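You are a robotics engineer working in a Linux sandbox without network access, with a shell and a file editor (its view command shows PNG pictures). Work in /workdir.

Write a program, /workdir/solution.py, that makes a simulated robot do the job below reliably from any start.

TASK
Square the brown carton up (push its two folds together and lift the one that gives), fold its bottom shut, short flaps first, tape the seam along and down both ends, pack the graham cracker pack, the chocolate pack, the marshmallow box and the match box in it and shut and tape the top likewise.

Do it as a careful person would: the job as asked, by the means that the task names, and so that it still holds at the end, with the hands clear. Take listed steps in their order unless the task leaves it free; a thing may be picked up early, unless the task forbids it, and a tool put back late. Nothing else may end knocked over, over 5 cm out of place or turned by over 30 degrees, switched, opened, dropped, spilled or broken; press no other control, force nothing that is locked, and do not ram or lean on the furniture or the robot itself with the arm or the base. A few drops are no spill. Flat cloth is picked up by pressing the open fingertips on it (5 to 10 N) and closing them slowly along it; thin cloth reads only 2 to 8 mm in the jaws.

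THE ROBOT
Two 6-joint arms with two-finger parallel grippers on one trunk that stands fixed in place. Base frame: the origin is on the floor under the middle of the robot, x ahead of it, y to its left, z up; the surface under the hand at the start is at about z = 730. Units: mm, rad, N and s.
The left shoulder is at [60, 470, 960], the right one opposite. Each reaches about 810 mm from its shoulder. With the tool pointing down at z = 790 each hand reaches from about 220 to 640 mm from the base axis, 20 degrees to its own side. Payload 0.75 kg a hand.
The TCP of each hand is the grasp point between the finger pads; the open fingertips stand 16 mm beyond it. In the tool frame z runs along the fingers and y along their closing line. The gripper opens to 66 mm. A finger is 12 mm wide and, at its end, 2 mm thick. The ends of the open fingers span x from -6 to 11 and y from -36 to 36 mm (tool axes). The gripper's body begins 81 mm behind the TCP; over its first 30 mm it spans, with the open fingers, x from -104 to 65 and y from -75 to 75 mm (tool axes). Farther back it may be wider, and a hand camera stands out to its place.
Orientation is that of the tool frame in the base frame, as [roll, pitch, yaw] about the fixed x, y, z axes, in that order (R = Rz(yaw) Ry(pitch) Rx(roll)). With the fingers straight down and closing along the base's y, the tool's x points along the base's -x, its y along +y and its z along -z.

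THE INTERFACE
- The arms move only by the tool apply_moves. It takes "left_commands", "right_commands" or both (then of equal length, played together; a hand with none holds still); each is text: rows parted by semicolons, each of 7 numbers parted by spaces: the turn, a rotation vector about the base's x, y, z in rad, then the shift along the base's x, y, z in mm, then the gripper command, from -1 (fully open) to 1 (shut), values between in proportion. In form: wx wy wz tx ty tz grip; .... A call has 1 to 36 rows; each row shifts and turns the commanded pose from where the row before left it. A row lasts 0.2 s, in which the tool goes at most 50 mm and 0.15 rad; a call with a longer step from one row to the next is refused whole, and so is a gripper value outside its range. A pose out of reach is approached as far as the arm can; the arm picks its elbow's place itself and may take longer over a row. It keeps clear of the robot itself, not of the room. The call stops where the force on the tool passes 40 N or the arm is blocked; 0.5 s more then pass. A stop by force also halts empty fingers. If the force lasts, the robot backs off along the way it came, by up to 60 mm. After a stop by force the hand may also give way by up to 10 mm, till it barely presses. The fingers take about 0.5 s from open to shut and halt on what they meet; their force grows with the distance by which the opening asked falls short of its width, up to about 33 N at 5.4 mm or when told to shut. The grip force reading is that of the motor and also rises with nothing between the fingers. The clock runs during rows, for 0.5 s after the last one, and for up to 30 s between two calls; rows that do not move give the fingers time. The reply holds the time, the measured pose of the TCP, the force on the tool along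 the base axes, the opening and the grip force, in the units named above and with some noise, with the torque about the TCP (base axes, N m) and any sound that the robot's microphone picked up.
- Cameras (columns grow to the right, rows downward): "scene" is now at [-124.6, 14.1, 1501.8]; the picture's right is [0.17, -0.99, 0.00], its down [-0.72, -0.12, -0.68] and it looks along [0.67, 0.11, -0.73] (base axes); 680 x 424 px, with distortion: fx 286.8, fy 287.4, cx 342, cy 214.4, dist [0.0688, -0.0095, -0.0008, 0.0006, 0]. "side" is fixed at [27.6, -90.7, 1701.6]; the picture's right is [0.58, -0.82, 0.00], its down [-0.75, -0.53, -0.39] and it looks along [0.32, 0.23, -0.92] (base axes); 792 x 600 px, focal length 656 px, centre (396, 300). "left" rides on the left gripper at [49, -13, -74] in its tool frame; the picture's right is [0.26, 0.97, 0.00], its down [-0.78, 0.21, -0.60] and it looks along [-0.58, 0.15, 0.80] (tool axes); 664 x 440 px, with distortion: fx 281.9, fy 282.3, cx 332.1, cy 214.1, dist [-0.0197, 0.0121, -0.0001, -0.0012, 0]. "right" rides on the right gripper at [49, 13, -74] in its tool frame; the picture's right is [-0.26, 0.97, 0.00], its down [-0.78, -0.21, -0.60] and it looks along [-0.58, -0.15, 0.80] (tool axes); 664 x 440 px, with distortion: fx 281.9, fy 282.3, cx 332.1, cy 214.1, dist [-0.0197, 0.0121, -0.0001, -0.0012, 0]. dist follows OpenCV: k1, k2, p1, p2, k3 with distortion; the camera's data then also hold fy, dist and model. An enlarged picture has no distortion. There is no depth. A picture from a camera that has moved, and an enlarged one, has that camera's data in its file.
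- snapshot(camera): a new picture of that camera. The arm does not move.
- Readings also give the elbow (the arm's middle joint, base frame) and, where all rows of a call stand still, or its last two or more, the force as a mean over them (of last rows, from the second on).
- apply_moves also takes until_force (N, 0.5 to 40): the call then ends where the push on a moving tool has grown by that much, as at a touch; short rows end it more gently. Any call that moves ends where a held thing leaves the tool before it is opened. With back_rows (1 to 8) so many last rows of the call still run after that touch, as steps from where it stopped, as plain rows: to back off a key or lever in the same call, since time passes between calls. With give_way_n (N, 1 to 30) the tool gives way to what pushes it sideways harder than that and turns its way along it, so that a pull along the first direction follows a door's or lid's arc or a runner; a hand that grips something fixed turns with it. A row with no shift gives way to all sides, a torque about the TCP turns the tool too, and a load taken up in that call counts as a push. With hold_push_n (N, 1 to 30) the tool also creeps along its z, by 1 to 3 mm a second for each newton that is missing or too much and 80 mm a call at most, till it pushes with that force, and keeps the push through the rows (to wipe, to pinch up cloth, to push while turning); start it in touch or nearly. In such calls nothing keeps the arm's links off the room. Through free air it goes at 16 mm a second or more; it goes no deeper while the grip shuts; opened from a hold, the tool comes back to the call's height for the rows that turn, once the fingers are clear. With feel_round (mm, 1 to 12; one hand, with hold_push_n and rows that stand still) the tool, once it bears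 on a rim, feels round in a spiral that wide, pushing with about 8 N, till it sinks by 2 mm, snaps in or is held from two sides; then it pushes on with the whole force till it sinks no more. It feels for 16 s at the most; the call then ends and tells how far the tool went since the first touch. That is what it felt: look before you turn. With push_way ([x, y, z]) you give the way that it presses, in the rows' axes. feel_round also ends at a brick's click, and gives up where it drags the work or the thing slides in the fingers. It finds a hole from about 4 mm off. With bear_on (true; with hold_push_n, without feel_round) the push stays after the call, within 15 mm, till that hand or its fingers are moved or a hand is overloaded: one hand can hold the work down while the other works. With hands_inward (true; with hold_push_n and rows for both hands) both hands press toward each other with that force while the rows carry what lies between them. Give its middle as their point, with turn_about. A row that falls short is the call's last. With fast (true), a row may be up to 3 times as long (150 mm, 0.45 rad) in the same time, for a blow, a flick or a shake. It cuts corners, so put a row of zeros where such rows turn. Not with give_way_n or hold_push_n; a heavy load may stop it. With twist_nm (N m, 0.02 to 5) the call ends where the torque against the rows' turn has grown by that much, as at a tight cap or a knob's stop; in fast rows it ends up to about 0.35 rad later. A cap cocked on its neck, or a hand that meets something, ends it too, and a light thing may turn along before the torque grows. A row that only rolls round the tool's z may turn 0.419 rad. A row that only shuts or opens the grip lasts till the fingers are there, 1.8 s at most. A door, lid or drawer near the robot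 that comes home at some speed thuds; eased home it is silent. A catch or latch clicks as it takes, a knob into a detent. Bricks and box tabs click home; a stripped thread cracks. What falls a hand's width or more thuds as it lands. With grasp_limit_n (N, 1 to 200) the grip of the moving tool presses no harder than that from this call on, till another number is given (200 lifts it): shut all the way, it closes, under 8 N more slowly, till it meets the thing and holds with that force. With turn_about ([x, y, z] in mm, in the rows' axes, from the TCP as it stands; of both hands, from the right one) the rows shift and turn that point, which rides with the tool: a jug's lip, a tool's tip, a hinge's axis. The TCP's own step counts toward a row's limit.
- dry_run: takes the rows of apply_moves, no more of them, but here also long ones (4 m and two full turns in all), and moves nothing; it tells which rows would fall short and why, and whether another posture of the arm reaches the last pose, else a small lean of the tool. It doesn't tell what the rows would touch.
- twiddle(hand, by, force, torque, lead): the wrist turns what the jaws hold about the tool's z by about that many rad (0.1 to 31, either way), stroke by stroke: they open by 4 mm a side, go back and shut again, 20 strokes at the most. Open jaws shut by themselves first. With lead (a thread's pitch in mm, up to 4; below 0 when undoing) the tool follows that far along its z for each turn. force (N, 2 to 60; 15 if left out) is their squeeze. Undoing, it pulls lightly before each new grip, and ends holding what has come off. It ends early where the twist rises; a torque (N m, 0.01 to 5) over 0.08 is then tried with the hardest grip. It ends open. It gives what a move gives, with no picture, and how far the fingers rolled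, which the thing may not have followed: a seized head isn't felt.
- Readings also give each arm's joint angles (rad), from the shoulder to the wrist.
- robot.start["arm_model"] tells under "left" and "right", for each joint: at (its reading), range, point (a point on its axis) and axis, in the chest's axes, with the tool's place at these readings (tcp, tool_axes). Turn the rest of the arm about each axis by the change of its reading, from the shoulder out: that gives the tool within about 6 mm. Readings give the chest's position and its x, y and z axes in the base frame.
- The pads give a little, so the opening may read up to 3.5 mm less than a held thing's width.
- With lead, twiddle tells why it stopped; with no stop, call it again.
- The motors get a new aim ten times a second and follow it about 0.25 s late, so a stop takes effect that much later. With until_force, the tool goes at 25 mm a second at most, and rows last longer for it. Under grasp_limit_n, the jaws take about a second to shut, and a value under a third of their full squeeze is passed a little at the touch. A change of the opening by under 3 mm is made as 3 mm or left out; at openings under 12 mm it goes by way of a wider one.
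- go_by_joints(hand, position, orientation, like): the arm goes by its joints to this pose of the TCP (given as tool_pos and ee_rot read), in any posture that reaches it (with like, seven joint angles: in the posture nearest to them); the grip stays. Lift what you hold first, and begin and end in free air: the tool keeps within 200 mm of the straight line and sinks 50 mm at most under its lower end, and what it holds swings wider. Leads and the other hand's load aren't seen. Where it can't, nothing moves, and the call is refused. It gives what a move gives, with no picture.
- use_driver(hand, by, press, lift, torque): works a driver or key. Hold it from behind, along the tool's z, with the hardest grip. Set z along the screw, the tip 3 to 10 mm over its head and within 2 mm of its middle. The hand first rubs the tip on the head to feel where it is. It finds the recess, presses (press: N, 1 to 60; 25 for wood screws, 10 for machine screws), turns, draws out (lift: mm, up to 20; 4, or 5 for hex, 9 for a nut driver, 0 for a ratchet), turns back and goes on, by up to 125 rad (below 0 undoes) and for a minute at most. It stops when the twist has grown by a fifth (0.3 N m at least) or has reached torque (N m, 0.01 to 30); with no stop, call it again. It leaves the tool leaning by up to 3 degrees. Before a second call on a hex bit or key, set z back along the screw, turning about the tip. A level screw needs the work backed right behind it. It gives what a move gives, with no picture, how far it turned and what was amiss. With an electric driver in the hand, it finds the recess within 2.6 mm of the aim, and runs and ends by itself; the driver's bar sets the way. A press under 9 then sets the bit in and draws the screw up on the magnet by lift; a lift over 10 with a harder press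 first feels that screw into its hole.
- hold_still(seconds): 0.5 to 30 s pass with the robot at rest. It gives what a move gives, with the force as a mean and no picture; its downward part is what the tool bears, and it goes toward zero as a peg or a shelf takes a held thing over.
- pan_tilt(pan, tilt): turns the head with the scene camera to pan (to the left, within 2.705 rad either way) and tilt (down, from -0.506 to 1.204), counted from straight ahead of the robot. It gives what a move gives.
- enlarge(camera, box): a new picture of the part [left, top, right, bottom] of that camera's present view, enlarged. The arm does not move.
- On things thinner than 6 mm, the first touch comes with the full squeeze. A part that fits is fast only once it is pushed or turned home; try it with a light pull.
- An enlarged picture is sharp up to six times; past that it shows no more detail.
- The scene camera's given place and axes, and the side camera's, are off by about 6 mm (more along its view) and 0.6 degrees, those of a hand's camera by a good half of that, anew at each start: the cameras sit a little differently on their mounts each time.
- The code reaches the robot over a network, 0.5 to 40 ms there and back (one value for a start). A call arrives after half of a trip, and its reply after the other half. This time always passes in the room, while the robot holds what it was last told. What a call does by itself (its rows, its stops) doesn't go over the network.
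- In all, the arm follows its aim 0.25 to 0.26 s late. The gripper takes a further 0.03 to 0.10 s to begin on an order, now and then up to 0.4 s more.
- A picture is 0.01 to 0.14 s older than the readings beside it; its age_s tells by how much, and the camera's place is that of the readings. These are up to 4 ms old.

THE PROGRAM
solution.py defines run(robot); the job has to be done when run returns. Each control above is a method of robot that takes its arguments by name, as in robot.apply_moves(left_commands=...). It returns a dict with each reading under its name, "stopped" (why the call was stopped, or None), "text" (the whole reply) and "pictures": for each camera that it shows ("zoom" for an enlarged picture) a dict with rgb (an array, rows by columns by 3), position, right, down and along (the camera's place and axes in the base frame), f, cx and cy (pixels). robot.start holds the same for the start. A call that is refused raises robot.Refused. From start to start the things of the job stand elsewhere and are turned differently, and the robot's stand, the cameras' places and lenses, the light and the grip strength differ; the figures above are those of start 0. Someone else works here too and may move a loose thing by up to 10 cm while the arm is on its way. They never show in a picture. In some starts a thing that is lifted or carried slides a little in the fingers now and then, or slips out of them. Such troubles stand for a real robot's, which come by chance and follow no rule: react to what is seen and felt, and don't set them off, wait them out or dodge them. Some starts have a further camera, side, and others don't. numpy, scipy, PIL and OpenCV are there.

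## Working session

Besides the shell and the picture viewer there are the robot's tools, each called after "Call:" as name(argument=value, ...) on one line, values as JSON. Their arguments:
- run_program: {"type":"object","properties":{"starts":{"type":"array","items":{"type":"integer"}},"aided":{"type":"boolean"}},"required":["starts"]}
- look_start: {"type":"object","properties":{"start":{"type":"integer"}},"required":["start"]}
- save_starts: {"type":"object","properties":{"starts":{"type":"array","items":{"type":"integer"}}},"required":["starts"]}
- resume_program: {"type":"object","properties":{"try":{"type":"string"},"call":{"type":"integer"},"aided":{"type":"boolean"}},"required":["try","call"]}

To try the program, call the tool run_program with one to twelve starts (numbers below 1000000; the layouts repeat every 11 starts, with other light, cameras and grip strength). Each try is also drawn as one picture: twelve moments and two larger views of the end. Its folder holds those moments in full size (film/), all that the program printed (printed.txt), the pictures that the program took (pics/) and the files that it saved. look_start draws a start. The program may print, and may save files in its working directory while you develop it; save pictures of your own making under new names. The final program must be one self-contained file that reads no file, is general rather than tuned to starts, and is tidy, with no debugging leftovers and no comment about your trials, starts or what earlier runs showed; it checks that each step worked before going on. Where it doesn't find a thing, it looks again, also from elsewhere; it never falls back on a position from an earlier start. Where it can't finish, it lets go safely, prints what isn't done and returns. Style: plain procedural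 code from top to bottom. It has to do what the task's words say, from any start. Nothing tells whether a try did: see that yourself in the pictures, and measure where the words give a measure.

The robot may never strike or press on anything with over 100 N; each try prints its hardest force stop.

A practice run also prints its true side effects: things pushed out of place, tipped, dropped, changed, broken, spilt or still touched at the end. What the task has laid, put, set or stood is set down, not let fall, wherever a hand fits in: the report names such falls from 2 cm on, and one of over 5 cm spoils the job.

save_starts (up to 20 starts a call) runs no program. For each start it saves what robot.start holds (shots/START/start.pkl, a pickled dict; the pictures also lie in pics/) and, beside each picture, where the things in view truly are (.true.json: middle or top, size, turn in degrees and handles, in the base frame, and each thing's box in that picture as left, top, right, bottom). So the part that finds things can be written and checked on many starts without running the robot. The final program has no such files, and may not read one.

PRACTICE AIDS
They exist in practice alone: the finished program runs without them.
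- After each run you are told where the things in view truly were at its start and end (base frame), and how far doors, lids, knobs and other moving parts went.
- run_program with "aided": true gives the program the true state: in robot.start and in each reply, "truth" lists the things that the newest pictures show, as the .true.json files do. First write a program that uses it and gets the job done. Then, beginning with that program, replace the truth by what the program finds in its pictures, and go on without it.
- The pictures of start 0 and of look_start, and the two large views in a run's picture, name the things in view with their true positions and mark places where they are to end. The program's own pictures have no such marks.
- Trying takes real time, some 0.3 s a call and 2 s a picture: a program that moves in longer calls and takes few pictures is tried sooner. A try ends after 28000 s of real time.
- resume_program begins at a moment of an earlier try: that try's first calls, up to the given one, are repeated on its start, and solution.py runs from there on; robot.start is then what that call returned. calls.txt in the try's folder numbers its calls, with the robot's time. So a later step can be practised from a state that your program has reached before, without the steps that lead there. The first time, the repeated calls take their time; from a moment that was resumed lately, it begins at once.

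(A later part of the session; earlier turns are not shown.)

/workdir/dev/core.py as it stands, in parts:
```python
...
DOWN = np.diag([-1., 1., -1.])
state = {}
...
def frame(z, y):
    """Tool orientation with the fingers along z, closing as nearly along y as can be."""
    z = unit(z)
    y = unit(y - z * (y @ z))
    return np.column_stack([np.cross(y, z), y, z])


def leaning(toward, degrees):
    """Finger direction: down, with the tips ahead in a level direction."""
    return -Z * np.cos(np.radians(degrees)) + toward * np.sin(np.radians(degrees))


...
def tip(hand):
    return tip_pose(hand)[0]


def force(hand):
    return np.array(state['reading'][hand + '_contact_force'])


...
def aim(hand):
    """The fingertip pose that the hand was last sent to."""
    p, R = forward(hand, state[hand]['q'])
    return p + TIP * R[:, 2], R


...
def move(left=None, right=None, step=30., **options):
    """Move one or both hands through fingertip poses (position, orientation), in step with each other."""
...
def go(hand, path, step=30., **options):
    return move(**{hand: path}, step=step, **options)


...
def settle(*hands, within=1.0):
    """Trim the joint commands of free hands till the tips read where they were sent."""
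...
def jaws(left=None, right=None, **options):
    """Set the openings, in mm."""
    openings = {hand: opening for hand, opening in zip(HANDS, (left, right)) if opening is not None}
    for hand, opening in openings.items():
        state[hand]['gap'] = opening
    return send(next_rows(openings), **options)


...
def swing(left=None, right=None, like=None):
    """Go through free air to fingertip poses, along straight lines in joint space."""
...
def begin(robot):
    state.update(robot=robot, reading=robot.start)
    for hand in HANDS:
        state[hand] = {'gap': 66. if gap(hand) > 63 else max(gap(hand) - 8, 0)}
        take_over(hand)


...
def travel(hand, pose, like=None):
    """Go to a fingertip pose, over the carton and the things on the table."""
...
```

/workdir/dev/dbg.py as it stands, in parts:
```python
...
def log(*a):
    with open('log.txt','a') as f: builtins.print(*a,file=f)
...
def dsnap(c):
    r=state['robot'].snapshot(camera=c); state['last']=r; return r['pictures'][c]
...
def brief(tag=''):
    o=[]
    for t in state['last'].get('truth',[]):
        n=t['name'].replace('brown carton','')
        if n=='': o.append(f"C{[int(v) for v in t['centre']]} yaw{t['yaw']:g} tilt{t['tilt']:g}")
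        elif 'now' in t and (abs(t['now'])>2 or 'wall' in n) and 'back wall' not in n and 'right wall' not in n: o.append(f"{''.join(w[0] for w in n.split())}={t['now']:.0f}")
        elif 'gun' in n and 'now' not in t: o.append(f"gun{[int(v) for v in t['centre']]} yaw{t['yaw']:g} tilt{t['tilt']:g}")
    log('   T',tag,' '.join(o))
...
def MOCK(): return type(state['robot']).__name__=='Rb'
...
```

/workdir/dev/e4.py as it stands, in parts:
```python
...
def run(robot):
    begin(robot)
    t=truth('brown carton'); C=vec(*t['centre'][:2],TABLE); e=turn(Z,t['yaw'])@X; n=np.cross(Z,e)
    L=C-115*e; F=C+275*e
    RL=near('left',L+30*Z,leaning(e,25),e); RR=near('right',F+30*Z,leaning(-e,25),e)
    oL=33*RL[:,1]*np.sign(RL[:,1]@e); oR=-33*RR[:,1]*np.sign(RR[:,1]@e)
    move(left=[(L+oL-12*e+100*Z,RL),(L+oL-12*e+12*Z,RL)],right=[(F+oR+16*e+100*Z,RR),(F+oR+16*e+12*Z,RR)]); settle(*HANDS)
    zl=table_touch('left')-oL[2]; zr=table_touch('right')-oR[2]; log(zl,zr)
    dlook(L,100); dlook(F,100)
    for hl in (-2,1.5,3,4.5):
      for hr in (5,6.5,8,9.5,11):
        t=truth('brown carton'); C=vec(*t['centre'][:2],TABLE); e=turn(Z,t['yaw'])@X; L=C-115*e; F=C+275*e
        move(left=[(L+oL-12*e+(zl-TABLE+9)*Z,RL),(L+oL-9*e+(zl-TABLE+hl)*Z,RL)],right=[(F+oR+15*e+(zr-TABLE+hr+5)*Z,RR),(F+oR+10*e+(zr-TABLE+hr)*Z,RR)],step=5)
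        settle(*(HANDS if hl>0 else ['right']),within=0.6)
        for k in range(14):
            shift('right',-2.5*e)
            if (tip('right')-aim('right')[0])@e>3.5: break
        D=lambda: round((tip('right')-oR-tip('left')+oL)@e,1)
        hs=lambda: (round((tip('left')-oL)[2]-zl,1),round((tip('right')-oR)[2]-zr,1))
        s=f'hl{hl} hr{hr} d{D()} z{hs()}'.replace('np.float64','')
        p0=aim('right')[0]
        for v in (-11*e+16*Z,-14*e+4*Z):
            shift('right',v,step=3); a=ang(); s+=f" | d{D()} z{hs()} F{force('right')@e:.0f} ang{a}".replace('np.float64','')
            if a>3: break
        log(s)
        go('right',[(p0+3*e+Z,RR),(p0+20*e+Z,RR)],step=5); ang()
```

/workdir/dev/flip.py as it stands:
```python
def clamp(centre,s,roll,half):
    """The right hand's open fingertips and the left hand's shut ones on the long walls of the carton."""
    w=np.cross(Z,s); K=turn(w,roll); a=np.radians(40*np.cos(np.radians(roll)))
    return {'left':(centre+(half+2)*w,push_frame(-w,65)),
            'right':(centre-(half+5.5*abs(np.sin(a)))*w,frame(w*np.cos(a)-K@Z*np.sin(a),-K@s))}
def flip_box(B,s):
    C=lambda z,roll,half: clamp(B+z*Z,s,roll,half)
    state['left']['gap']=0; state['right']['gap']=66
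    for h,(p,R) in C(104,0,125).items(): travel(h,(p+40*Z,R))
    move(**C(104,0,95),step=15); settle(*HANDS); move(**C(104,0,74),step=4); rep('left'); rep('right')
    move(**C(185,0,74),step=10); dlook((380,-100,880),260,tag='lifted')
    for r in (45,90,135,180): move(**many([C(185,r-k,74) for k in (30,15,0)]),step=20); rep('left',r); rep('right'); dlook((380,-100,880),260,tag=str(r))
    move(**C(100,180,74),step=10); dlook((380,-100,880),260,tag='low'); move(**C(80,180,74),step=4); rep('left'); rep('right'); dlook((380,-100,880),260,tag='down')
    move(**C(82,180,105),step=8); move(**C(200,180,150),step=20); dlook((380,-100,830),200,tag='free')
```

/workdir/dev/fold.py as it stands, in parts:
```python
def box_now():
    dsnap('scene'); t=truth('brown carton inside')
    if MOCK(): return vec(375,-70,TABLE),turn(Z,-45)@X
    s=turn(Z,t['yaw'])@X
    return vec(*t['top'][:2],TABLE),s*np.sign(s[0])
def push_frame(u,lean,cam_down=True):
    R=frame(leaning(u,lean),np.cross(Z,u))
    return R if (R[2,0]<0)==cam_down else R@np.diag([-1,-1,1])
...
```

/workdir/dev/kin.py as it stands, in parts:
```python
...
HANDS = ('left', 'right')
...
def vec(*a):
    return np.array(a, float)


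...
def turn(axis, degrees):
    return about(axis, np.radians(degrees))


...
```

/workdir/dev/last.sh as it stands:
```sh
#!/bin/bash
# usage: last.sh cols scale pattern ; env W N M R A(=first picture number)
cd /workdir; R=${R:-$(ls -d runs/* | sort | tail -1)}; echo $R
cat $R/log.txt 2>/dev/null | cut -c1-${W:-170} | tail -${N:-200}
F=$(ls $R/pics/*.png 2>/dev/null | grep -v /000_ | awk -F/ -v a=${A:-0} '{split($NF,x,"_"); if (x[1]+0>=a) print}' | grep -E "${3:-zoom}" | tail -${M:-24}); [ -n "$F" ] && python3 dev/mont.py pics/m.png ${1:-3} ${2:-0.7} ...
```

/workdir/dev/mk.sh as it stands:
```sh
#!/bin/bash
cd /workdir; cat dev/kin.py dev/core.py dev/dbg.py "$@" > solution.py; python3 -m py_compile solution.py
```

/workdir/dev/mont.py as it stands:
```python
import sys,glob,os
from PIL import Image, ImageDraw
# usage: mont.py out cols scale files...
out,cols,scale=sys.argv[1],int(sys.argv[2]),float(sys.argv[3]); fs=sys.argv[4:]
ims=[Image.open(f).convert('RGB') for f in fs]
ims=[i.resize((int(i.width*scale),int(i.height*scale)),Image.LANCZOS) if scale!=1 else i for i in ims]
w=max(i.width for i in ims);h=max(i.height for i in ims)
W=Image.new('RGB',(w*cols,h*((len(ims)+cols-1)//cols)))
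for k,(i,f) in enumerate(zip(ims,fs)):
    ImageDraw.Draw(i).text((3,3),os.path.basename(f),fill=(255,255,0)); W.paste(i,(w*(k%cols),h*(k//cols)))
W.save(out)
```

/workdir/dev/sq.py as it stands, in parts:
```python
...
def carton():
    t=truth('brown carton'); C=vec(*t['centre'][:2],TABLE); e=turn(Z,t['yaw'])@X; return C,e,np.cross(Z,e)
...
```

Call:
resume_program(try="064_start10", call=302, aided=true)

```text
start 10: the program ran to its end; ended at 561 s after 95 calls; force stops 0; side effects: campfire box is still touched; campfire box back is still touched; picture: runs/068_start10/film.png
truly, at the start (base frame, mm): brown carton middle [460.0, 10.0, 732.0], turned -90.0 degrees; graham cracker pack middle [320.0, 268.0, 750.0], turned 77.0 degrees; brown carton inside top [415.0, 10.0, 813.0], turned -90.0 degrees; chocolate pack middle [426.0, 298.0, 743.0], turned 97.0 degrees; marshmallow box middle [516.0, 245.0, 751.0], turned -89.0 degrees; match box middle [670.0, 260.0, 743.0], turned 36.0 degrees; brown carton front bottom flap middle [369.0, 10.0, 732.0], turned to 0.0 degrees (shut 90.0, open 0.0); brown carton left bottom flap middle [373.0, 45.0, 738.0], turned to 0.0 degrees (shut 90.0, open 0.0); brown carton back bottom flap middle [369.0, -150.0, 741.0], turned to 0.0 degrees (shut 90.0, open 0.0); brown carton left wall middle [460.0, 45.0, 738.0], turned to 2.0 degrees (shut 90.0, open 0.0); brown carton back wall middle [460.0, -150.0, 741.0], turned to 178.0 degrees (shut 90.0, open 0.0); brown carton right bottom flap middle [373.0, -185.0, 735.0], turned to -0.0 degrees (shut 90.0, open 0.0); brown carton left top flap middle [547.0, 45.0, 738.0], turned to 0.0 degrees (shut 90.0, open 0.0); brown carton front top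 flap middle [551.0, 10.0, 732.0], turned to 0.0 degrees (shut 90.0, open 0.0); brown carton back top flap middle [551.0, -150.0, 741.0], turned to 0.0 degrees (shut 90.0, open 0.0)
truly, at the end (base frame, mm): brown carton middle [376.0, -37.0, 861.0], turned 167.0 degrees; graham cracker pack middle [320.0, 268.0, 750.0], turned 77.0 degrees; brown carton inside top [359.0, -114.0, 910.0], turned 167.0 degrees; chocolate pack middle [426.0, 298.0, 743.0], turned 97.0 degrees; marshmallow box middle [516.0, 245.0, 751.0], turned -89.0 degrees; match box middle [670.0, 260.0, 743.0], turned 36.0 degrees; brown carton back wall middle [344.0, -197.0, 870.0], turned to 88.9 degrees (shut 90.0, open 0.0); brown carton front top flap middle [375.0, -42.0, 770.0], turned to 0.3 degrees (shut 90.0, open 0.0); brown carton back top flap middle [343.0, -201.0, 779.0], turned to 1.2 degrees (shut 90.0, open 0.0); brown carton back bottom flap middle [353.0, -155.0, 918.0], turned to 90.2 degrees (shut 90.0, open 0.0); brown carton front bottom flap middle [368.0, -74.0, 914.0], turned to 90.1 degrees (shut 90.0, open 0.0); brown carton left bottom flap middle [435.0, -132.0, 912.0], turned to 89.9 degrees (shut 90.0, open 0.0); brown carton right bottom flap middle [287.0, -97.0, 912.0], turned to 89.9 degrees (shut 90.0, open 0.0); brown carton left wall middle [474.0, -143.0, 866.0], turned to 91.1 degrees (shut 90.0, open 0.0); brown carton right wall middle [246.0, -92.0, 866.0], turned to 91.1 degrees (shut 90.0, open 0.0); brown carton left top flap middle [473.0, -147.0, 778.0], turned to 0.0 degrees (shut 90.0, open 0.0)
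truly, parts that move: brown carton front bottom flap turns from 90 (shut) to 0 (open) degrees: 0 at the start, 0 to 90.2 on the way, 90.1 at the end; brown carton left bottom flap turns from 90 (shut) to 0 (open) degrees: 0 at the start, 0 to 90.1 on the way, 89.9 at the end; brown carton back bottom flap turns from 90 (shut) to 0 (open) degrees: 0 at the start, 0 to 90.3 on the way, 90.2 at the end; brown carton left wall turns from 90 (shut) to 0 (open) degrees: 2 at the start, 2 to 91.1 on the way, 91.1 at the end; brown carton back wall turns from 90 (shut) to 0 (open) degrees: 178 at the start, 88.9 to 178 on the way, 88.9 at the end; brown carton right bottom flap turns from 90 (shut) to 0 (open) degrees: -0 at the start, -0 to 90.1 on the way, 89.9 at the end; brown carton left top flap turns from 90 (shut) to 0 (open) degrees: 0 at the start, 0 to 0 on the way, 0 at the end; brown carton front top flap turns from 90 (shut) to 0 (open) degrees: 0 at the start, -0.1 to 1.1 on the way, 0.3 at the end
```

```bash
cd /workdir; dev/last.sh 4 0.55 nothing | sed 's/np.float64//g; s/array//g; s/bbf.*//'
```

```text
runs/068_start10
step 10 half 74 [-1.  20.2  1.4] [ -7.  -18.9   1.7]
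   T ((857.0), (863.0), ([ 4. , 14.7, -3. ]), ([ -3.9, -16. ,  -3.6])) C[374, -42, 861] yaw168 tilt88 
   T ((874.0), (880.0), ([ 2.6, 16.4, -4. ]), ([ -4.2, -17.8,  -4. ])) C[374, -42, 861] yaw168 tilt88 
   T wait C[374, -42, 861] yaw168 tilt88 
step 10 half 74 [-1.2 19.   1.7] [ -8.1 -18.2   2. ]
   T ((864.0), (864.0), ([ 8.1, 10.4, -4.5]), ([ -3.7, -15. ,  -3.4])) C[374, -44, 861] yaw168 tilt90 
   T ((876.0), (880.0), ([ 3.2, 14.8, -4. ]), ([ -3.8, -15.9,  -2.8])) C[374, -43, 861] yaw168 tilt89 
   T wait C[375, -42, 861] yaw168 tilt88 
step 4 half 74 [-0.6 17.8  2. ] [ -6.  -17.9   2.1]
   T ((863.0), (865.0), ([ 8. , 11. , -3.8]), ([ -3.7, -17.1,  -2.3])) C[374, -42, 861] yaw168 tilt89 
   T ((879.0), (880.0), ([ 3.7, 13.4, -4.1]), ([ -4.5, -14.4,  -3.9])) C[374, -42, 861] yaw168 tilt89 
   T wait C[374, -42, 861] yaw168 tilt89 
step 2 half 74 [-1.4 19.   1.6] [ -7.5 -17.8   1.4]
   T ((863.0), (864.0), ([ 4.5, 12.7, -2.7]), ([ -4. , -16. ,  -3.5])) C[375, -42, 861] yaw168 tilt89 
   T ((878.0), (881.0), ([ 3.5, 14.4, -3.5]), ([ -3. , -15. ,  -3.4])) C[375, -42, 861] yaw168 tilt89 
   T wait C[375, -41, 861] yaw168 tilt89 
step 10 half 80 [-2.7 11.1  2.3] [ -5.3 -10.3   1.1]
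   T ((868.0), (866.0), ([ 6.7,  3.3, -3.2]), ([ -1.9, -10. ,  -3.3])) C[374, -45, 861] yaw168 tilt90 
   T ((882.0), (881.0), ([ 1.8,  8.7, -3.4]), ([-2.6, -8. , -4.1])) C[374, -44, 861] yaw169 tilt90 
   T wait C[374, -44, 861] yaw169 tilt90 
step 4 half 80 [-2.1 13.1  0.9] [ -5.8 -11.7   1.7]
   T ((863.0), (866.0), ([ 4.2,  5.9, -3.1]), ([-3.9, -7.6, -3.3])) C[374, -44, 861] yaw169 tilt90 
   T ((880.0), (882.0), ([ 1.3,  8.8, -3.6]), ([-1.4, -9.4, -3.8])) C[374, -44, 861] yaw169 tilt90 
   T wait C[374, -44, 861] yaw169 tilt90 
   ASTRAY left [399.2 -32.6 843.8] [ 24.   21.4 -11.2]
step 10 half 66 [ 1.  28.5  1.6] [-10.1 -27.2   1.9]
   ASTRAY left [399.7 -31.4 853.2] [ 24.5  22.5 -16.8]
   T ((853.0), (863.0), ([ 7. , 20.2, -5.3]), ([ -6.9, -21.9,  -2.3])) C[376, -38, 861] yaw167 tilt86 
   ASTRAY left [399.3 -31.9 867. ] [ 24.1  22.1 -18. ]
   T ((867.0), (880.0), ([ 5.2, 23.1, -6.1]), ([ -6.9, -23. ,  -2.2])) C[376, -39, 861] yaw167 tilt85 
   T wait C[376, -39, 861] yaw168 tilt84 
   ASTRAY left [401.1 -31.2 838.2] [ 26.   22.8 -11.8]
```

```bash
cd /workdir; cat > dev/e35.py <<'E'
def show(tag=''):
    dsnap('scene'); brief(tag+' '+' '.join('%s %s'%(tip(h).round(),force(h).round()) for h in HANDS))
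def run(robot):
    begin(robot); B=vec(361,-120.5,730); s=turn(Z,-12)@X; w=np.cross(Z,s); state['bulk']=(B,s,vec(120,86,190))
    C=lambda z,roll,half,a=0: clamp(B+z*Z+a*s,s,roll,half)
    state['left']['gap']=0; state['right']['gap']=66
    for h,(p,R) in C(125,0,125).items(): travel(h,(p+40*Z,R))
    move(**C(125,0,100),step=15); settle(*HANDS); move(**C(125,0,76),step=4); show('clamped')
    move(**C(125,0,76,30),step=4); show('along'); move(**C(125,0,76,0),step=4); show('back')
    move(**C(125,0,110),step=10); move(**C(240,0,110)); jaws(0,0)
    def V(z,half,lean):
        return {h:(B+z*Z+sg*half*w,frame(leaning(-sg*w,lean),w if h=='left' else w)) for h,sg in zip(HANDS,(1,-1))}
    for lean in (24,45):
        move(**V(240,110,lean)); move(**V(140,105,lean)); settle(*HANDS); move(**V(140,78,lean),step=4); show('flat %d'%lean)
        move(**V(165,78,lean),step=4); show('up'); move(**V(135,78,lean),step=4); move(**V(140,105,lean),step=6); move(**V(240,110,lean))
    R=push_frame(-w,20); move(left=(B+230*Z+30*w,R),right=(B+240*Z-200*w,aim('right')[1])); go('left',(B+172*Z+30*w,R),step=5); show('top'); go('left',(B+172*Z+70*w,R),step=5); show('dragged')
E
dev/mk.sh dev/fold.py dev/gn2.py dev/flip.py dev/e35.py; python3 -W ignore dev/mock.py 10
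```

```text
Traceback (most recent call last):
  File "/workdir/dev/mock.py", line 27, in <module>
    rb=Rb(); G['run'](rb); print('mock ok',rb.n,'calls',rb.r['t'],'s')
             ~~~~~~~~^^^^
  File "solution.py", line 529, in run
    R=push_frame(-w,20); move(left=(B+230*Z+30*w,R),right=(B+240*Z-200*w,aim('right')[1])); go('left',(B+172*Z+30*w,R),step=5); show('top'); go('left',(B+172*Z+70*w,R),step=5); show('dragged')
                         ~~~~^^^^^^^^^^^^^^^^^^^^^^^^^^^^^^^^^^^^^^^^^^^^^^^^^^^^^^^^^^^^^
  File "solution.py", line 242, in move
    raise Trouble('a pose is out of reach')
Trouble: a pose is out of reach
```

```bash
cd /workdir; python3 - <<'E'
s=open('dev/e35.py').read()
s=s.replace("R=push_frame(-w,20); move(left=(B+230*Z+30*w,R),right=(B+240*Z-200*w,aim('right')[1]));","R=frame(leaning(-w,25),w); go('right',(B+240*Z-200*w,aim('right')[1])); go('left',(B+215*Z+30*w,R));")
open('dev/e35.py','w').write(s)
E
dev/mk.sh dev/fold.py dev/gn2.py dev/flip.py dev/e35.py; python3 -W ignore dev/mock.py 10
```

```text
mock ok 27 calls 53.9 s
```

Call:
resume_program(try="064_start10", call=302, aided=true)

```text
start 10: the program ran to its end; ended at 519 s after 47 calls; force stops 0; side effects: campfire box front bottom is still touched; picture: runs/069_start10/film.png
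truly, at the start (base frame, mm): brown carton middle [460.0, 10.0, 732.0], turned -90.0 degrees; graham cracker pack middle [320.0, 268.0, 750.0], turned 77.0 degrees; brown carton inside top [415.0, 10.0, 813.0], turned -90.0 degrees; chocolate pack middle [426.0, 298.0, 743.0], turned 97.0 degrees; marshmallow box middle [516.0, 245.0, 751.0], turned -89.0 degrees; match box middle [670.0, 260.0, 743.0], turned 36.0 degrees; brown carton front bottom flap middle [369.0, 10.0, 732.0], turned to 0.0 degrees (shut 90.0, open 0.0); brown carton left bottom flap middle [373.0, 45.0, 738.0], turned to 0.0 degrees (shut 90.0, open 0.0); brown carton back bottom flap middle [369.0, -150.0, 741.0], turned to 0.0 degrees (shut 90.0, open 0.0); brown carton left wall middle [460.0, 45.0, 738.0], turned to 2.0 degrees (shut 90.0, open 0.0); brown carton back wall middle [460.0, -150.0, 741.0], turned to 178.0 degrees (shut 90.0, open 0.0); brown carton right bottom flap middle [373.0, -185.0, 735.0], turned to -0.0 degrees (shut 90.0, open 0.0); brown carton left top flap middle [547.0, 45.0, 738.0], turned to 0.0 degrees (shut 90.0, open 0.0); brown carton front top flap middle [551.0, 10.0, 732.0], turned to 0.0 degrees (shut 90.0, open 0.0); brown carton back top flap middle [551.0, -150.0, 741.0], turned to 0.0 degrees (shut 90.0, open 0.0)
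truly, at the end (base frame, mm): brown carton middle [387.0, -14.0, 858.0], turned 167.0 degrees; graham cracker pack middle [320.0, 268.0, 750.0], turned 77.0 degrees; brown carton inside top [369.0, -88.0, 912.0], turned 167.0 degrees; chocolate pack middle [426.0, 298.0, 743.0], turned 97.0 degrees; marshmallow box middle [516.0, 245.0, 751.0], turned -89.0 degrees; match box middle [670.0, 260.0, 743.0], turned 36.0 degrees; brown carton front bottom flap middle [378.0, -48.0, 913.0], turned to 90.2 degrees (shut 90.0, open 0.0); brown carton back bottom flap middle [363.0, -128.0, 922.0], turned to 90.3 degrees (shut 90.0, open 0.0); brown carton right bottom flap middle [297.0, -70.0, 914.0], turned to 90.0 degrees (shut 90.0, open 0.0); brown carton left bottom flap middle [444.0, -107.0, 914.0], turned to 90.0 degrees (shut 90.0, open 0.0); brown carton right wall middle [256.0, -66.0, 867.0], turned to 91.1 degrees (shut 90.0, open 0.0); brown carton back wall middle [352.0, -173.0, 877.0], turned to 88.9 degrees (shut 90.0, open 0.0); brown carton left wall middle [483.0, -121.0, 867.0], turned to 91.1 degrees (shut 90.0, open 0.0); brown carton front top flap middle [382.0, -31.0, 769.0], turned to 10.9 degrees (shut 90.0, open 0.0); brown carton right top flap middle [253.0, -76.0, 780.0], turned to 0.0 degrees (shut 90.0, open 0.0); brown carton back top flap middle [349.0, -183.0, 786.0], turned to -0.2 degrees (shut 90.0, open 0.0)
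truly, parts that move: brown carton front bottom flap turns from 90 (shut) to 0 (open) degrees: 0 at the start, 0 to 90.2 on the way, 90.2 at the end; brown carton left bottom flap turns from 90 (shut) to 0 (open) degrees: 0 at the start, 0 to 90.1 on the way, 90 at the end; brown carton back bottom flap turns from 90 (shut) to 0 (open) degrees: 0 at the start, 0 to 90.3 on the way, 90.3 at the end; brown carton left wall turns from 90 (shut) to 0 (open) degrees: 2 at the start, 2 to 91.1 on the way, 91.1 at the end; brown carton back wall turns from 90 (shut) to 0 (open) degrees: 178 at the start, 88.9 to 178 on the way, 88.9 at the end; brown carton right bottom flap turns from 90 (shut) to 0 (open) degrees: -0 at the start, -0 to 90.1 on the way, 90 at the end; brown carton left top flap turns from 90 (shut) to 0 (open) degrees: 0 at the start, 0 to 0 on the way, 0 at the end; brown carton front top flap turns from 90 (shut) to 0 (open) degrees: 0 at the start, -0.8 to 10.9 on the way, 10.9 at the end
```

```bash
cd /workdir; dev/last.sh 4 0.55 nothing | sed 's/np.float64//g; s/array//g; s/ [bfrl]bf.*//'
```

```text
runs/069_start10
   T clamped [389. -35. 850.] [-2. 19.  2.] [ 346. -207.  848.] [ -7. -18.   2.] C[373, -44, 861] yaw168 tilt90
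   T along [420. -39. 850.] [-3. 15.  2.] [ 375. -211.  849.] [ -8. -13.   1.] C[374, -42, 861] yaw168 tilt90
   T back [389. -33. 849.] [ 8.  7. -3.] [ 345. -205.  850.] [  2. -10.  -4.] C[374, -42, 861] yaw168 tilt90
   T flat 24 [386. -34. 870.] [-6. 21.  3.] [ 348. -204.  868.] [ -6. -17.   6.] C[381, -40, 861] yaw167 tilt90
   T up [386. -35. 891.] [ 3.  7. -3.] [ 347. -204.  890.] [ -1. -10.  -4.] C[382, -41, 882] yaw167 tilt89
   T flat 45 [385. -37. 870.] [-4. 16.  3.] [ 347. -203.  867.] [ -8. -14.   2.] C[384, -43, 861] yaw167 tilt90
   T up [384. -36. 886.] [ 1.  8. -5.] [ 346. -201.  891.] [-2. -9. -4.] C[384, -42, 877] yaw166 tilt87
   T top [366. -93. 924.] [ 6. -6.  9.] [ 318. -316.  967.] [4. 0. 0.] C[380, -45, 861] yaw167 tilt90
   T dragged [375. -56. 926.] [ 5. -8. 10.] [ 317. -316.  967.] [ 3.  0. -1.] C[387, -14, 858] yaw167 tilt83
```

```bash
cd /workdir; cat > dev/e35.py <<'E'
def show(tag=''):
    dsnap('scene'); brief(tag+' '+' '.join('%s %s'%(tip(h).round(),force(h).round()) for h in HANDS))
def run(robot):
    begin(robot); B=vec(361,-120.5,730); s=turn(Z,-12)@X; w=np.cross(Z,s); state['bulk']=(B,s,vec(120,86,190))
    state['left']['gap']=0; state['right']['gap']=0
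    def V(z,half,lean,roll):
        return {h:(B+z*Z+sg*half*w,frame(leaning(-sg*w,lean),w)@turn(Z,sg*roll)) for h,sg in zip(HANDS,(1,-1))}
    for h,(p,R) in V(200,125,45,0).items(): travel(h,(p,R))
    for lean,roll in ((45,0),(45,90),(45,-90),(65,-90),(65,90),(65,45),(65,0),(80,0),(45,0)):
        try:
            move(**V(140,115,lean,roll)); settle(*HANDS); move(**V(140,78,lean,roll),step=4); z0=tip('left')[2]
            move(**V(165,78,lean,roll),step=4); show('lean %d roll %d camz %.1f'%(lean,roll,aim('left')[1][2,0])); move(**V(135,78,lean,roll),step=4); move(**V(140,115,lean,roll),step=6)
        except Trouble: log('no',lean,roll)
E
dev/mk.sh dev/fold.py dev/gn2.py dev/flip.py dev/e35.py; python3 -W ignore dev/mock.py 10 v | cut -c1-80
```

```text
mock ok 47 calls 111.1 s
   T lean 45 roll 0 camz 0.0 [377. -44. 895.] [ 0. -0. -1.] [ 345. -197.  895.] 
   T lean 45 roll 90 camz -0.7 [377. -44. 895.] [ 0. -0. -1.] [ 345. -197.  895.
   T lean 45 roll -90 camz 0.7 [377. -44. 895.] [ 0. -0. -1.] [ 345. -197.  895.
   T lean 65 roll -90 camz 0.9 [377. -44. 895.] [ 0. -0. -1.] [ 345. -197.  895.
   T lean 65 roll 90 camz -0.9 [377. -44. 895.] [ 0. -0. -1.] [ 345. -197.  895.
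   T lean 65 roll 45 camz -0.6 [377. -44. 895.] [ 0. -0. -1.] [ 345. -197.  895.
   T lean 65 roll 0 camz -0.0 [377. -44. 895.] [ 0. -0. -1.] [ 345. -197.  895.]
   T lean 80 roll 0 camz -0.0 [377. -44. 895.] [ 0. -0. -1.] [ 345. -197.  895.]
   T lean 45 roll 0 camz 0.0 [377. -44. 895.] [ 0. -0. -1.] [ 345. -197.  895.] 
```

Call:
resume_program(try="064_start10", call=302, aided=true)

```text
start 10: the program ran to its end; ended at 603 s after 94 calls; force stops 0; side effects: none; picture: runs/070_start10/film.png
truly, at the start (base frame, mm): brown carton middle [460.0, 10.0, 732.0], turned -90.0 degrees; graham cracker pack middle [320.0, 268.0, 750.0], turned 77.0 degrees; brown carton inside top [415.0, 10.0, 813.0], turned -90.0 degrees; chocolate pack middle [426.0, 298.0, 743.0], turned 97.0 degrees; marshmallow box middle [516.0, 245.0, 751.0], turned -89.0 degrees; match box middle [670.0, 260.0, 743.0], turned 36.0 degrees; brown carton front bottom flap middle [369.0, 10.0, 732.0], turned to 0.0 degrees (shut 90.0, open 0.0); brown carton left bottom flap middle [373.0, 45.0, 738.0], turned to 0.0 degrees (shut 90.0, open 0.0); brown carton back bottom flap middle [369.0, -150.0, 741.0], turned to 0.0 degrees (shut 90.0, open 0.0); brown carton left wall middle [460.0, 45.0, 738.0], turned to 2.0 degrees (shut 90.0, open 0.0); brown carton back wall middle [460.0, -150.0, 741.0], turned to 178.0 degrees (shut 90.0, open 0.0); brown carton right bottom flap middle [373.0, -185.0, 735.0], turned to -0.0 degrees (shut 90.0, open 0.0); brown carton left top flap middle [547.0, 45.0, 738.0], turned to 0.0 degrees (shut 90.0, open 0.0); brown carton front top flap middle [551.0, 10.0, 732.0], turned to 0.0 degrees (shut 90.0, open 0.0); brown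 carton back top flap middle [551.0, -150.0, 741.0], turned to 0.0 degrees (shut 90.0, open 0.0)
truly, at the end (base frame, mm): brown carton middle [382.0, -42.0, 861.0], turned 166.0 degrees; graham cracker pack middle [320.0, 268.0, 750.0], turned 77.0 degrees; brown carton inside top [362.0, -121.0, 906.0], turned 166.0 degrees; chocolate pack middle [426.0, 298.0, 743.0], turned 97.0 degrees; marshmallow box middle [516.0, 245.0, 751.0], turned -89.0 degrees; match box middle [670.0, 260.0, 743.0], turned 36.0 degrees; brown carton back wall middle [345.0, -201.0, 861.0], turned to 88.9 degrees (shut 90.0, open 0.0); brown carton back bottom flap middle [355.0, -162.0, 912.0], turned to 90.2 degrees (shut 90.0, open 0.0); brown carton front bottom flap middle [372.0, -81.0, 912.0], turned to 90.1 degrees (shut 90.0, open 0.0); brown carton front top flap middle [382.0, -43.0, 770.0], turned to 1.3 degrees (shut 90.0, open 0.0); brown carton back top flap middle [345.0, -202.0, 770.0], turned to -0.5 degrees (shut 90.0, open 0.0); brown carton right bottom flap middle [290.0, -102.0, 908.0], turned to 89.9 degrees (shut 90.0, open 0.0); brown carton left bottom flap middle [437.0, -141.0, 908.0], turned to 89.9 degrees (shut 90.0, open 0.0); brown carton right wall middle [251.0, -93.0, 861.0], turned to 91.1 degrees (shut 90.0, open 0.0); brown carton left wall middle [477.0, -151.0, 861.0], turned to 91.1 degrees (shut 90.0, open 0.0); brown carton right top flap middle [251.0, -93.0, 774.0], turned to 0.0 degrees (shut 90.0, open 0.0)
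truly, parts that move: brown carton front bottom flap turns from 90 (shut) to 0 (open) degrees: 0 at the start, 0 to 90.2 on the way, 90.1 at the end; brown carton left bottom flap turns from 90 (shut) to 0 (open) degrees: 0 at the start, 0 to 90.1 on the way, 89.9 at the end; brown carton back bottom flap turns from 90 (shut) to 0 (open) degrees: 0 at the start, 0 to 90.3 on the way, 90.2 at the end; brown carton left wall turns from 90 (shut) to 0 (open) degrees: 2 at the start, 2 to 91.1 on the way, 91.1 at the end; brown carton back wall turns from 90 (shut) to 0 (open) degrees: 178 at the start, 88.9 to 178 on the way, 88.9 at the end; brown carton right bottom flap turns from 90 (shut) to 0 (open) degrees: -0 at the start, -0 to 90.1 on the way, 89.9 at the end; brown carton left top flap turns from 90 (shut) to 0 (open) degrees: 0 at the start, 0 to 0 on the way, 0 at the end; brown carton front top flap turns from 90 (shut) to 0 (open) degrees: 0 at the start, 0 to 3.9 on the way, 1.3 at the end
```

```bash
cd /workdir; dev/last.sh 4 0.55 nothing | sed 's/np.float64//g; s/array//g; s/ [bfrl]bf.*//'
```

```text
runs/070_start10
   T lean 45 roll 0 camz 0.0 [384. -36. 888.] [ 2.  8. -4.] [ 345. -202.  893.] [-2. -8. -4.] C[381, -41, 879] yaw167 tilt87
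   T lean 45 roll 90 camz -0.7 [386. -35. 889.] [ 2. 10. -4.] [ 345. -202.  891.] [ -4. -10.  -4.] C[378, -40, 861] yaw169 tilt89
   T lean 45 roll -90 camz 0.7 [393. -29. 885.] [ 4. 13. -4.] [ 345. -205.  890.] [ -5. -15.  -4.] C[378, -39, 861] yaw167 tilt88
   ASTRAY left [395.7 -27.5 886.5] [18.5 16.7 -8.5]
   T lean 65 roll -90 camz 0.9 [396. -27. 887.] [ 4. 18. -4.] [ 348. -205.  891.] [ -5. -19.  -4.] C[377, -40, 861] yaw168 tilt88
   ASTRAY left [395.  -26.  856.1] [17.8 18.2 -8.9]
   T lean 65 roll 90 camz -0.9 [391. -31. 888.] [ 3. 14. -3.] [ 346. -203.  891.] [ -4. -15.  -3.] C[375, -40, 861] yaw168 tilt89
   T lean 65 roll 45 camz -0.6 [392. -32. 887.] [ 5. 14. -4.] [ 347. -203.  891.] [ -4. -16.  -3.] C[374, -41, 861] yaw168 tilt89
   T lean 65 roll 0 camz -0.0 [390. -32. 882.] [ 3. 12. -5.] [ 347. -202.  892.] [ -4. -13.  -2.] C[375, -39, 877] yaw167 tilt86
   ASTRAY left [392.6 -28.5 881.9] [ 15.4  15.7 -13.1]
   T lean 80 roll 0 camz -0.0 [393. -29. 882.] [ 7. 14. -7.] [ 349. -204.  893.] [  0. -16.  -3.] C[385, -42, 870] yaw166 tilt85
   ASTRAY left [396.7 -27.8 872.3] [19.5 16.4  7.3]
   T lean 45 roll 0 camz 0.0 [385. -35. 887.] [ 2.  9. -5.] [ 346. -201.  893.] [-2. -8. -3.] C[385, -42, 878] yaw166 tilt87
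```

```bash
cd /workdir; cat > dev/e35.py <<'E'
def show(tag=''):
    dsnap('scene'); brief(tag+' '+' '.join('%s %s'%(tip(h).round(),force(h).round()) for h in HANDS))
def run(robot):
    begin(robot); B,s=box_now(); w=np.cross(Z,s); state['bulk']=(B,s,vec(120,86,265)); log(B,s)
    if MOCK(): swing(right=(vec(400,-300,1050),DOWN))
    state['left']['gap']=0; state['right']['gap']=0
    def V(z,half,lean,roll):
        return {h:(B+z*Z+sg*half*w,frame(leaning(-sg*w,lean),w)@turn(Z,sg*roll)) for h,sg in zip(HANDS,(1,-1))}
    for h,(p,R) in V(200,125,45,0).items(): travel(h,(p,R))
    for lean,roll in ((45,90),(45,0),(45,90)):
        try:
            move(**V(140,115,lean,roll)); settle(*HANDS); move(**V(140,80,lean,roll),step=4); z0=tip('left')[2]
            move(**V(165,80,lean,roll),step=4); show('lean %d roll %d camz %.1f'%(lean,roll,aim('left')[1][2,0])); move(**V(135,80,lean,roll),step=4); move(**V(140,115,lean,roll),step=6)
        except Trouble: log('no',lean,roll)
E
dev/mk.sh dev/fold.py dev/gn2.py dev/flip.py dev/e35.py; python3 -W ignore dev/mock.py 10 v | cut -c1-80
```

```text
Traceback (most recent call last):
  File "/workdir/dev/mock.py", line 27, in <module>
    rb=Rb(); G['run'](rb); print('mock ok',rb.n,'calls',rb.r['t'],'s')
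             ~~~~~~~~^^^^
  File "solution.py", line 522, in run
    for h,(p,R) in V(200,125,45,0).items(): travel(h,(p,R))
                                            ~~~~~~^^^^^^^^^
  File "solution.py", line 325, in travel
    raise Trouble('a pose is out of reach')
Trouble: a pose is out of reach
```

```bash
cd /workdir; cat > dev/e35.py <<'E'
def show(tag=''):
    dsnap('scene'); brief(tag+' %s %s'%(tip('left').round(),force('left').round()))
def run(robot):
    begin(robot); C,e,n=carton(); P=C+80*e; jaws(0,0); go('right',(aim('right')[0]-150*Y+60*Z,aim('right')[1]))
    for lean,roll in ((18,90),(25,90),(45,90),(45,-90),(45,0),(25,45),(5,90)):
        R=frame(leaning(-Y,lean),Y)@turn(Z,roll)
        try:
            swing(left=(P+80*Z,R)); go('left',(P+25*Z,R)); go('left',(P+1*Z,R),step=4); show('lean %d roll %d'%(lean,roll))
            go('left',(P+1*Z-25*X,R),step=4); show('  dragged'); go('left',(P+1*Z,R),step=4); go('left',(P+80*Z,R))
        except Trouble: log('no',lean,roll)
E
dev/mk.sh dev/sq.py dev/e35.py; python3 -W ignore dev/mock.py 10 v | cut -c1-80 | head -3
```

```text
mock ok 20 calls 38.4 s
no 18 90
no 25 90
```

Call:
run_program(starts=[10], aided=true)

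```text
start 10: the program ran to its end; ended at 41 s after 28 calls; force stops 0; side effects: none; picture: runs/071_start10/film.png
truly, at the start (base frame, mm): brown carton middle [460.0, 10.0, 732.0], turned -90.0 degrees; graham cracker pack middle [320.0, 268.0, 750.0], turned 77.0 degrees; brown carton inside top [415.0, 10.0, 813.0], turned -90.0 degrees; chocolate pack middle [426.0, 298.0, 743.0], turned 97.0 degrees; marshmallow box middle [516.0, 245.0, 751.0], turned -89.0 degrees; match box middle [670.0, 260.0, 743.0], turned 36.0 degrees; brown carton front bottom flap middle [369.0, 10.0, 732.0], turned to 0.0 degrees (shut 90.0, open 0.0); brown carton left bottom flap middle [373.0, 45.0, 738.0], turned to 0.0 degrees (shut 90.0, open 0.0); brown carton back bottom flap middle [369.0, -150.0, 741.0], turned to 0.0 degrees (shut 90.0, open 0.0); brown carton left wall middle [460.0, 45.0, 738.0], turned to 2.0 degrees (shut 90.0, open 0.0); brown carton back wall middle [460.0, -150.0, 741.0], turned to 178.0 degrees (shut 90.0, open 0.0); brown carton right bottom flap middle [373.0, -185.0, 735.0], turned to -0.0 degrees (shut 90.0, open 0.0); brown carton left top flap middle [547.0, 45.0, 738.0], turned to 0.0 degrees (shut 90.0, open 0.0); brown carton front top flap middle [551.0, 10.0, 732.0], turned to 0.0 degrees (shut 90.0, open 0.0); brown carton back top flap middle [551.0, -150.0, 741.0], turned to 0.0 degrees (shut 90.0, open 0.0)
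truly, at the end (base frame, mm): brown carton middle [458.0, 5.0, 732.0], turned -91.0 degrees; graham cracker pack middle [320.0, 268.0, 750.0], turned 77.0 degrees; brown carton inside top [413.0, 5.0, 813.0], turned -91.0 degrees; chocolate pack middle [426.0, 298.0, 743.0], turned 97.0 degrees; marshmallow box middle [516.0, 245.0, 751.0], turned -89.0 degrees; match box middle [670.0, 260.0, 743.0], turned 36.0 degrees; brown carton back wall middle [456.0, -155.0, 741.0], turned to 178.0 degrees (shut 90.0, open 0.0); brown carton left wall middle [458.0, 40.0, 738.0], turned to 2.0 degrees (shut 90.0, open 0.0); brown carton front bottom flap middle [366.0, 6.0, 732.0], turned to 0.0 degrees (shut 90.0, open 0.0); brown carton back bottom flap middle [364.0, -154.0, 741.0], turned to 0.0 degrees (shut 90.0, open 0.0); brown carton front top flap middle [549.0, 4.0, 732.0], turned to 0.0 degrees (shut 90.0, open 0.0); brown carton left bottom flap middle [371.0, 41.0, 738.0], turned to 0.0 degrees (shut 90.0, open 0.0); brown carton back top flap middle [547.0, -156.0, 741.0], turned to 0.0 degrees (shut 90.0, open 0.0); brown carton left top flap middle [545.0, 39.0, 738.0], turned to 0.0 degrees (shut 90.0, open 0.0); brown carton right bottom flap middle [368.0, -189.0, 735.0], turned to -0.0 degrees (shut 90.0, open 0.0); red tape gun middle [474.0, -416.0, 759.0], turned 10.0 degrees
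truly, parts that move: brown carton front bottom flap turns from 90 (shut) to 0 (open) degrees: 0 at the start, 0 to 0 on the way, 0 at the end; brown carton left bottom flap turns from 90 (shut) to 0 (open) degrees: 0 at the start, 0 to 0 on the way, 0 at the end; brown carton back bottom flap turns from 90 (shut) to 0 (open) degrees: 0 at the start, 0 to 0 on the way, 0 at the end; brown carton left wall turns from 90 (shut) to 0 (open) degrees: 2 at the start, 2 to 2 on the way, 2 at the end; brown carton back wall turns from 90 (shut) to 0 (open) degrees: 178 at the start, 178 to 178 on the way, 178 at the end; brown carton right bottom flap turns from 90 (shut) to 0 (open) degrees: -0 at the start, -0 to -0 on the way, -0 at the end; brown carton left top flap turns from 90 (shut) to 0 (open) degrees: 0 at the start, 0 to 0 on the way, 0 at the end; brown carton front top flap turns from 90 (shut) to 0 (open) degrees: 0 at the start, 0 to 0 on the way, 0 at the end
```

```bash
cd /workdir; dev/last.sh 4 0.55 nothing | sed 's/np.float64//g; s/array//g; s/ [bfrl]bf.*//'
```

```text
runs/071_start10
no 18 90
no 25 90
   ASTRAY left [465.  -80.1 760.6] [  5.  -10.1  29.6]
   T lean 45 roll 90 [465. -80. 761.] [-8.  9. 18.] C[465, 1, 732] yaw-90 tilt0 lw=2 gun[474, -416, 759] yaw10 tilt0
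   ASTRAY left [450.4 -73.1 760.2] [15.4 -3.1 29.2]
   T   dragged [450. -73. 760.] [ 8. -5.  6.] C[449, 6, 732] yaw-90 tilt0 lw=2 gun[474, -416, 759] yaw10 tilt0
   ASTRAY left [458.5 -83.5 760.7] [ -1.5 -13.5  29.7]
   ASTRAY left [467.4 -76.9 756.3] [ 7.4 -6.9 25.3]
   T lean 45 roll -90 [467. -77. 756.] [-7.  8. 16.] C[466, 2, 732] yaw-90 tilt0 lw=2 gun[474, -416, 759] yaw10 tilt0
   ASTRAY left [448.3 -73.2 755.8] [13.3 -3.2 24.8]
   T   dragged [448. -73. 756.] [ 8. -5.  4.] C[446, 5, 732] yaw-90 tilt0 lw=2 gun[474, -416, 759] yaw10 tilt0
   ASTRAY left [458.8 -82.9 756.2] [ -1.2 -12.9  25.2]
   ASTRAY left [465.7 -76.5 755.5] [ 5.7 -6.5 24.5]
   T lean 45 roll 0 [466. -77. 756.] [-8.  9. 15.] C[464, -1, 732] yaw-90 tilt0 lw=2 gun[474, -416, 759] yaw10 tilt0
   ASTRAY left [447.5 -73.2 755.2] [12.5 -3.2 24.2]
   T   dragged [448. -73. 755.] [ 6. -2.  3.] C[445, 1, 732] yaw-90 tilt0 lw=2 gun[474, -416, 759] yaw10 tilt0
   ASTRAY left [456.2 -82.3 755.3] [ -3.8 -12.3  24.3]
no 25 45
no 5 90
```

```bash
cd /workdir; cat > dev/e35.py <<'E'
def show(tag=''):
    dsnap('scene'); brief(tag+' '+' '.join('%s %s'%(tip(h).round(),force(h).round()) for h in HANDS))
def run(robot):
    begin(robot); B=vec(361,-120.5,730); s=turn(Z,-12)@X; w=np.cross(Z,s); state['bulk']=(B,s,vec(120,86,190))
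    state['left']['gap']=0; state['right']['gap']=0
    for lean,roll in ((25,90),(45,90),(45,0)):
        R=frame(leaning(w,lean),w)@turn(Z,-roll)
        travel('right',(B+230*Z-40*w,R)); go('right',(B+176*Z-40*w,R),step=5); show('top %d %d'%(lean,roll)); go('right',(B+176*Z-40*w+20*s,R),step=4); show('dragged'); go('right',(B+176*Z-40*w,R),step=4); go('right',(B+230*Z-40*w,R))
    def V(z,half,lean,roll):
        return {h:(B+z*Z+sg*half*w,frame(leaning(-sg*w,lean),w)@turn(Z,sg*r)) for h,sg,r in zip(HANDS,(1,-1),roll)}
    for h,(p,R) in V(200,125,45,(0,0)).items(): travel(h,(p,R))
    for lean,roll,half in ((45,(0,90),78),(45,(90,0),78),(45,(90,90),85),(45,(90,90),83)):
        move(**V(140,115,lean,roll)); settle(*HANDS); move(**V(140,half,lean,roll),step=4); z0=tip('left')[2]
        move(**V(160,half,lean,roll),step=4); show(str((lean,roll,half))); move(**V(135,half,lean,roll),step=4); move(**V(140,115,lean,roll),step=6)
E
dev/mk.sh dev/fold.py dev/e35.py; python3 -W ignore dev/mock.py 10 v | cut -c1-80 | head -3
```

```text
mock ok 37 calls 74.7 s
   T top 25 90 [ 353.  269. 1036.] [ 0. -0. -1.] [ 353. -160.  906.] [-0. -0. -0
   T dragged [ 353.  269. 1036.] [ 0. -0. -1.] [ 372. -164.  906.] [-0. -0. -0.]
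```

Call:
resume_program(try="064_start10", call=302, aided=true)

```text
start 10: the program ran to its end; ended at 550 s after 66 calls; force stops 0; side effects: none; picture: runs/072_start10/film.png
truly, at the start (base frame, mm): brown carton middle [460.0, 10.0, 732.0], turned -90.0 degrees; graham cracker pack middle [320.0, 268.0, 750.0], turned 77.0 degrees; brown carton inside top [415.0, 10.0, 813.0], turned -90.0 degrees; chocolate pack middle [426.0, 298.0, 743.0], turned 97.0 degrees; marshmallow box middle [516.0, 245.0, 751.0], turned -89.0 degrees; match box middle [670.0, 260.0, 743.0], turned 36.0 degrees; brown carton front bottom flap middle [369.0, 10.0, 732.0], turned to 0.0 degrees (shut 90.0, open 0.0); brown carton left bottom flap middle [373.0, 45.0, 738.0], turned to 0.0 degrees (shut 90.0, open 0.0); brown carton back bottom flap middle [369.0, -150.0, 741.0], turned to 0.0 degrees (shut 90.0, open 0.0); brown carton left wall middle [460.0, 45.0, 738.0], turned to 2.0 degrees (shut 90.0, open 0.0); brown carton back wall middle [460.0, -150.0, 741.0], turned to 178.0 degrees (shut 90.0, open 0.0); brown carton right bottom flap middle [373.0, -185.0, 735.0], turned to -0.0 degrees (shut 90.0, open 0.0); brown carton left top flap middle [547.0, 45.0, 738.0], turned to 0.0 degrees (shut 90.0, open 0.0); brown carton front top flap middle [551.0, 10.0, 732.0], turned to 0.0 degrees (shut 90.0, open 0.0); brown carton back top flap middle [551.0, -150.0, 741.0], turned to 0.0 degrees (shut 90.0, open 0.0)
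truly, at the end (base frame, mm): brown carton middle [380.0, -42.0, 861.0], turned 169.0 degrees; graham cracker pack middle [320.0, 268.0, 750.0], turned 77.0 degrees; brown carton inside top [365.0, -123.0, 906.0], turned 169.0 degrees; chocolate pack middle [426.0, 298.0, 743.0], turned 97.0 degrees; marshmallow box middle [516.0, 245.0, 751.0], turned -89.0 degrees; match box middle [670.0, 260.0, 743.0], turned 36.0 degrees; brown carton back wall middle [353.0, -204.0, 861.0], turned to 88.9 degrees (shut 90.0, open 0.0); brown carton front bottom flap middle [373.0, -82.0, 912.0], turned to 90.2 degrees (shut 90.0, open 0.0); brown carton back bottom flap middle [361.0, -164.0, 912.0], turned to 90.2 degrees (shut 90.0, open 0.0); brown carton front top flap middle [380.0, -43.0, 770.0], turned to 0.8 degrees (shut 90.0, open 0.0); brown carton back top flap middle [353.0, -204.0, 770.0], turned to -0.2 degrees (shut 90.0, open 0.0); brown carton right bottom flap middle [292.0, -108.0, 908.0], turned to 90.0 degrees (shut 90.0, open 0.0); brown carton left bottom flap middle [441.0, -138.0, 908.0], turned to 90.0 degrees (shut 90.0, open 0.0); brown carton right wall middle [252.0, -102.0, 861.0], turned to 91.1 degrees (shut 90.0, open 0.0); brown carton left wall middle [482.0, -145.0, 861.0], turned to 91.1 degrees (shut 90.0, open 0.0); brown carton right top flap middle [252.0, -102.0, 774.0], turned to 0.0 degrees (shut 90.0, open 0.0)
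truly, parts that move: brown carton front bottom flap turns from 90 (shut) to 0 (open) degrees: 0 at the start, 0 to 90.2 on the way, 90.2 at the end; brown carton left bottom flap turns from 90 (shut) to 0 (open) degrees: 0 at the start, 0 to 90.1 on the way, 90 at the end; brown carton back bottom flap turns from 90 (shut) to 0 (open) degrees: 0 at the start, 0 to 90.3 on the way, 90.2 at the end; brown carton left wall turns from 90 (shut) to 0 (open) degrees: 2 at the start, 2 to 91.1 on the way, 91.1 at the end; brown carton back wall turns from 90 (shut) to 0 (open) degrees: 178 at the start, 88.9 to 178 on the way, 88.9 at the end; brown carton right bottom flap turns from 90 (shut) to 0 (open) degrees: -0 at the start, -0 to 90.1 on the way, 90 at the end; brown carton left top flap turns from 90 (shut) to 0 (open) degrees: 0 at the start, 0 to 0 on the way, 0 at the end; brown carton front top flap turns from 90 (shut) to 0 (open) degrees: 0 at the start, 0 to 2.5 on the way, 0.8 at the end
```

```bash
cd /workdir; dev/last.sh 4 0.55 nothing | sed 's/np.float64//g; s/array//g; s/ [bfrl]bf.*//'
```

```text
runs/072_start10
   T top 25 90 [327. 254. 999.] [-1.  0. -1.] [ 353. -153.  918.] [-3.  0. 19.] C[377, -32, 861] yaw168 tilt90
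   T dragged [327. 253. 999.] [-1.  1. -1.] [ 371. -156.  919.] [-9. -2. 14.] C[395, -35, 861] yaw168 tilt90
   T top 45 90 [327. 253. 999.] [-0.  1.  0.] [ 359. -155.  924.] [ 1. -1. 20.] C[382, -38, 861] yaw167 tilt90
   T dragged [327. 253. 999.] [-1.  1.  0.] [ 378. -159.  924.] [-4. -2. 15.] C[382, -38, 861] yaw167 tilt90
   T top 45 0 [327. 253. 998.] [-1.  1. -1.] [ 354. -153.  918.] [-3. -1. 15.] C[383, -34, 861] yaw167 tilt90
   T dragged [327. 253. 998.] [-1.  1.  0.] [ 373. -156.  918.] [-7. -2. 14.] C[384, -36, 861] yaw166 tilt90
   T (45, (0, 90), 78) [386. -35. 879.] [ 2.  8. -6.] [ 345. -201.  886.] [-2. -8. -2.] C[384, -40, 871] yaw167 tilt88
   T (45, (90, 0), 78) [388. -35. 883.] [ 3.  9. -4.] [ 346. -201.  884.] [-2. -9. -4.] C[383, -42, 863] yaw168 tilt84
   T (45, (90, 90), 85) [381. -36. 887.] [ 0.  4. -4.] [ 342. -204.  888.] [-2. -3. -4.] C[381, -43, 861] yaw168 tilt90
   T (45, (90, 90), 83) [383. -36. 886.] [ 1.  5. -4.] [ 344. -204.  886.] [-2. -5. -4.] C[380, -42, 861] yaw169 tilt90
```

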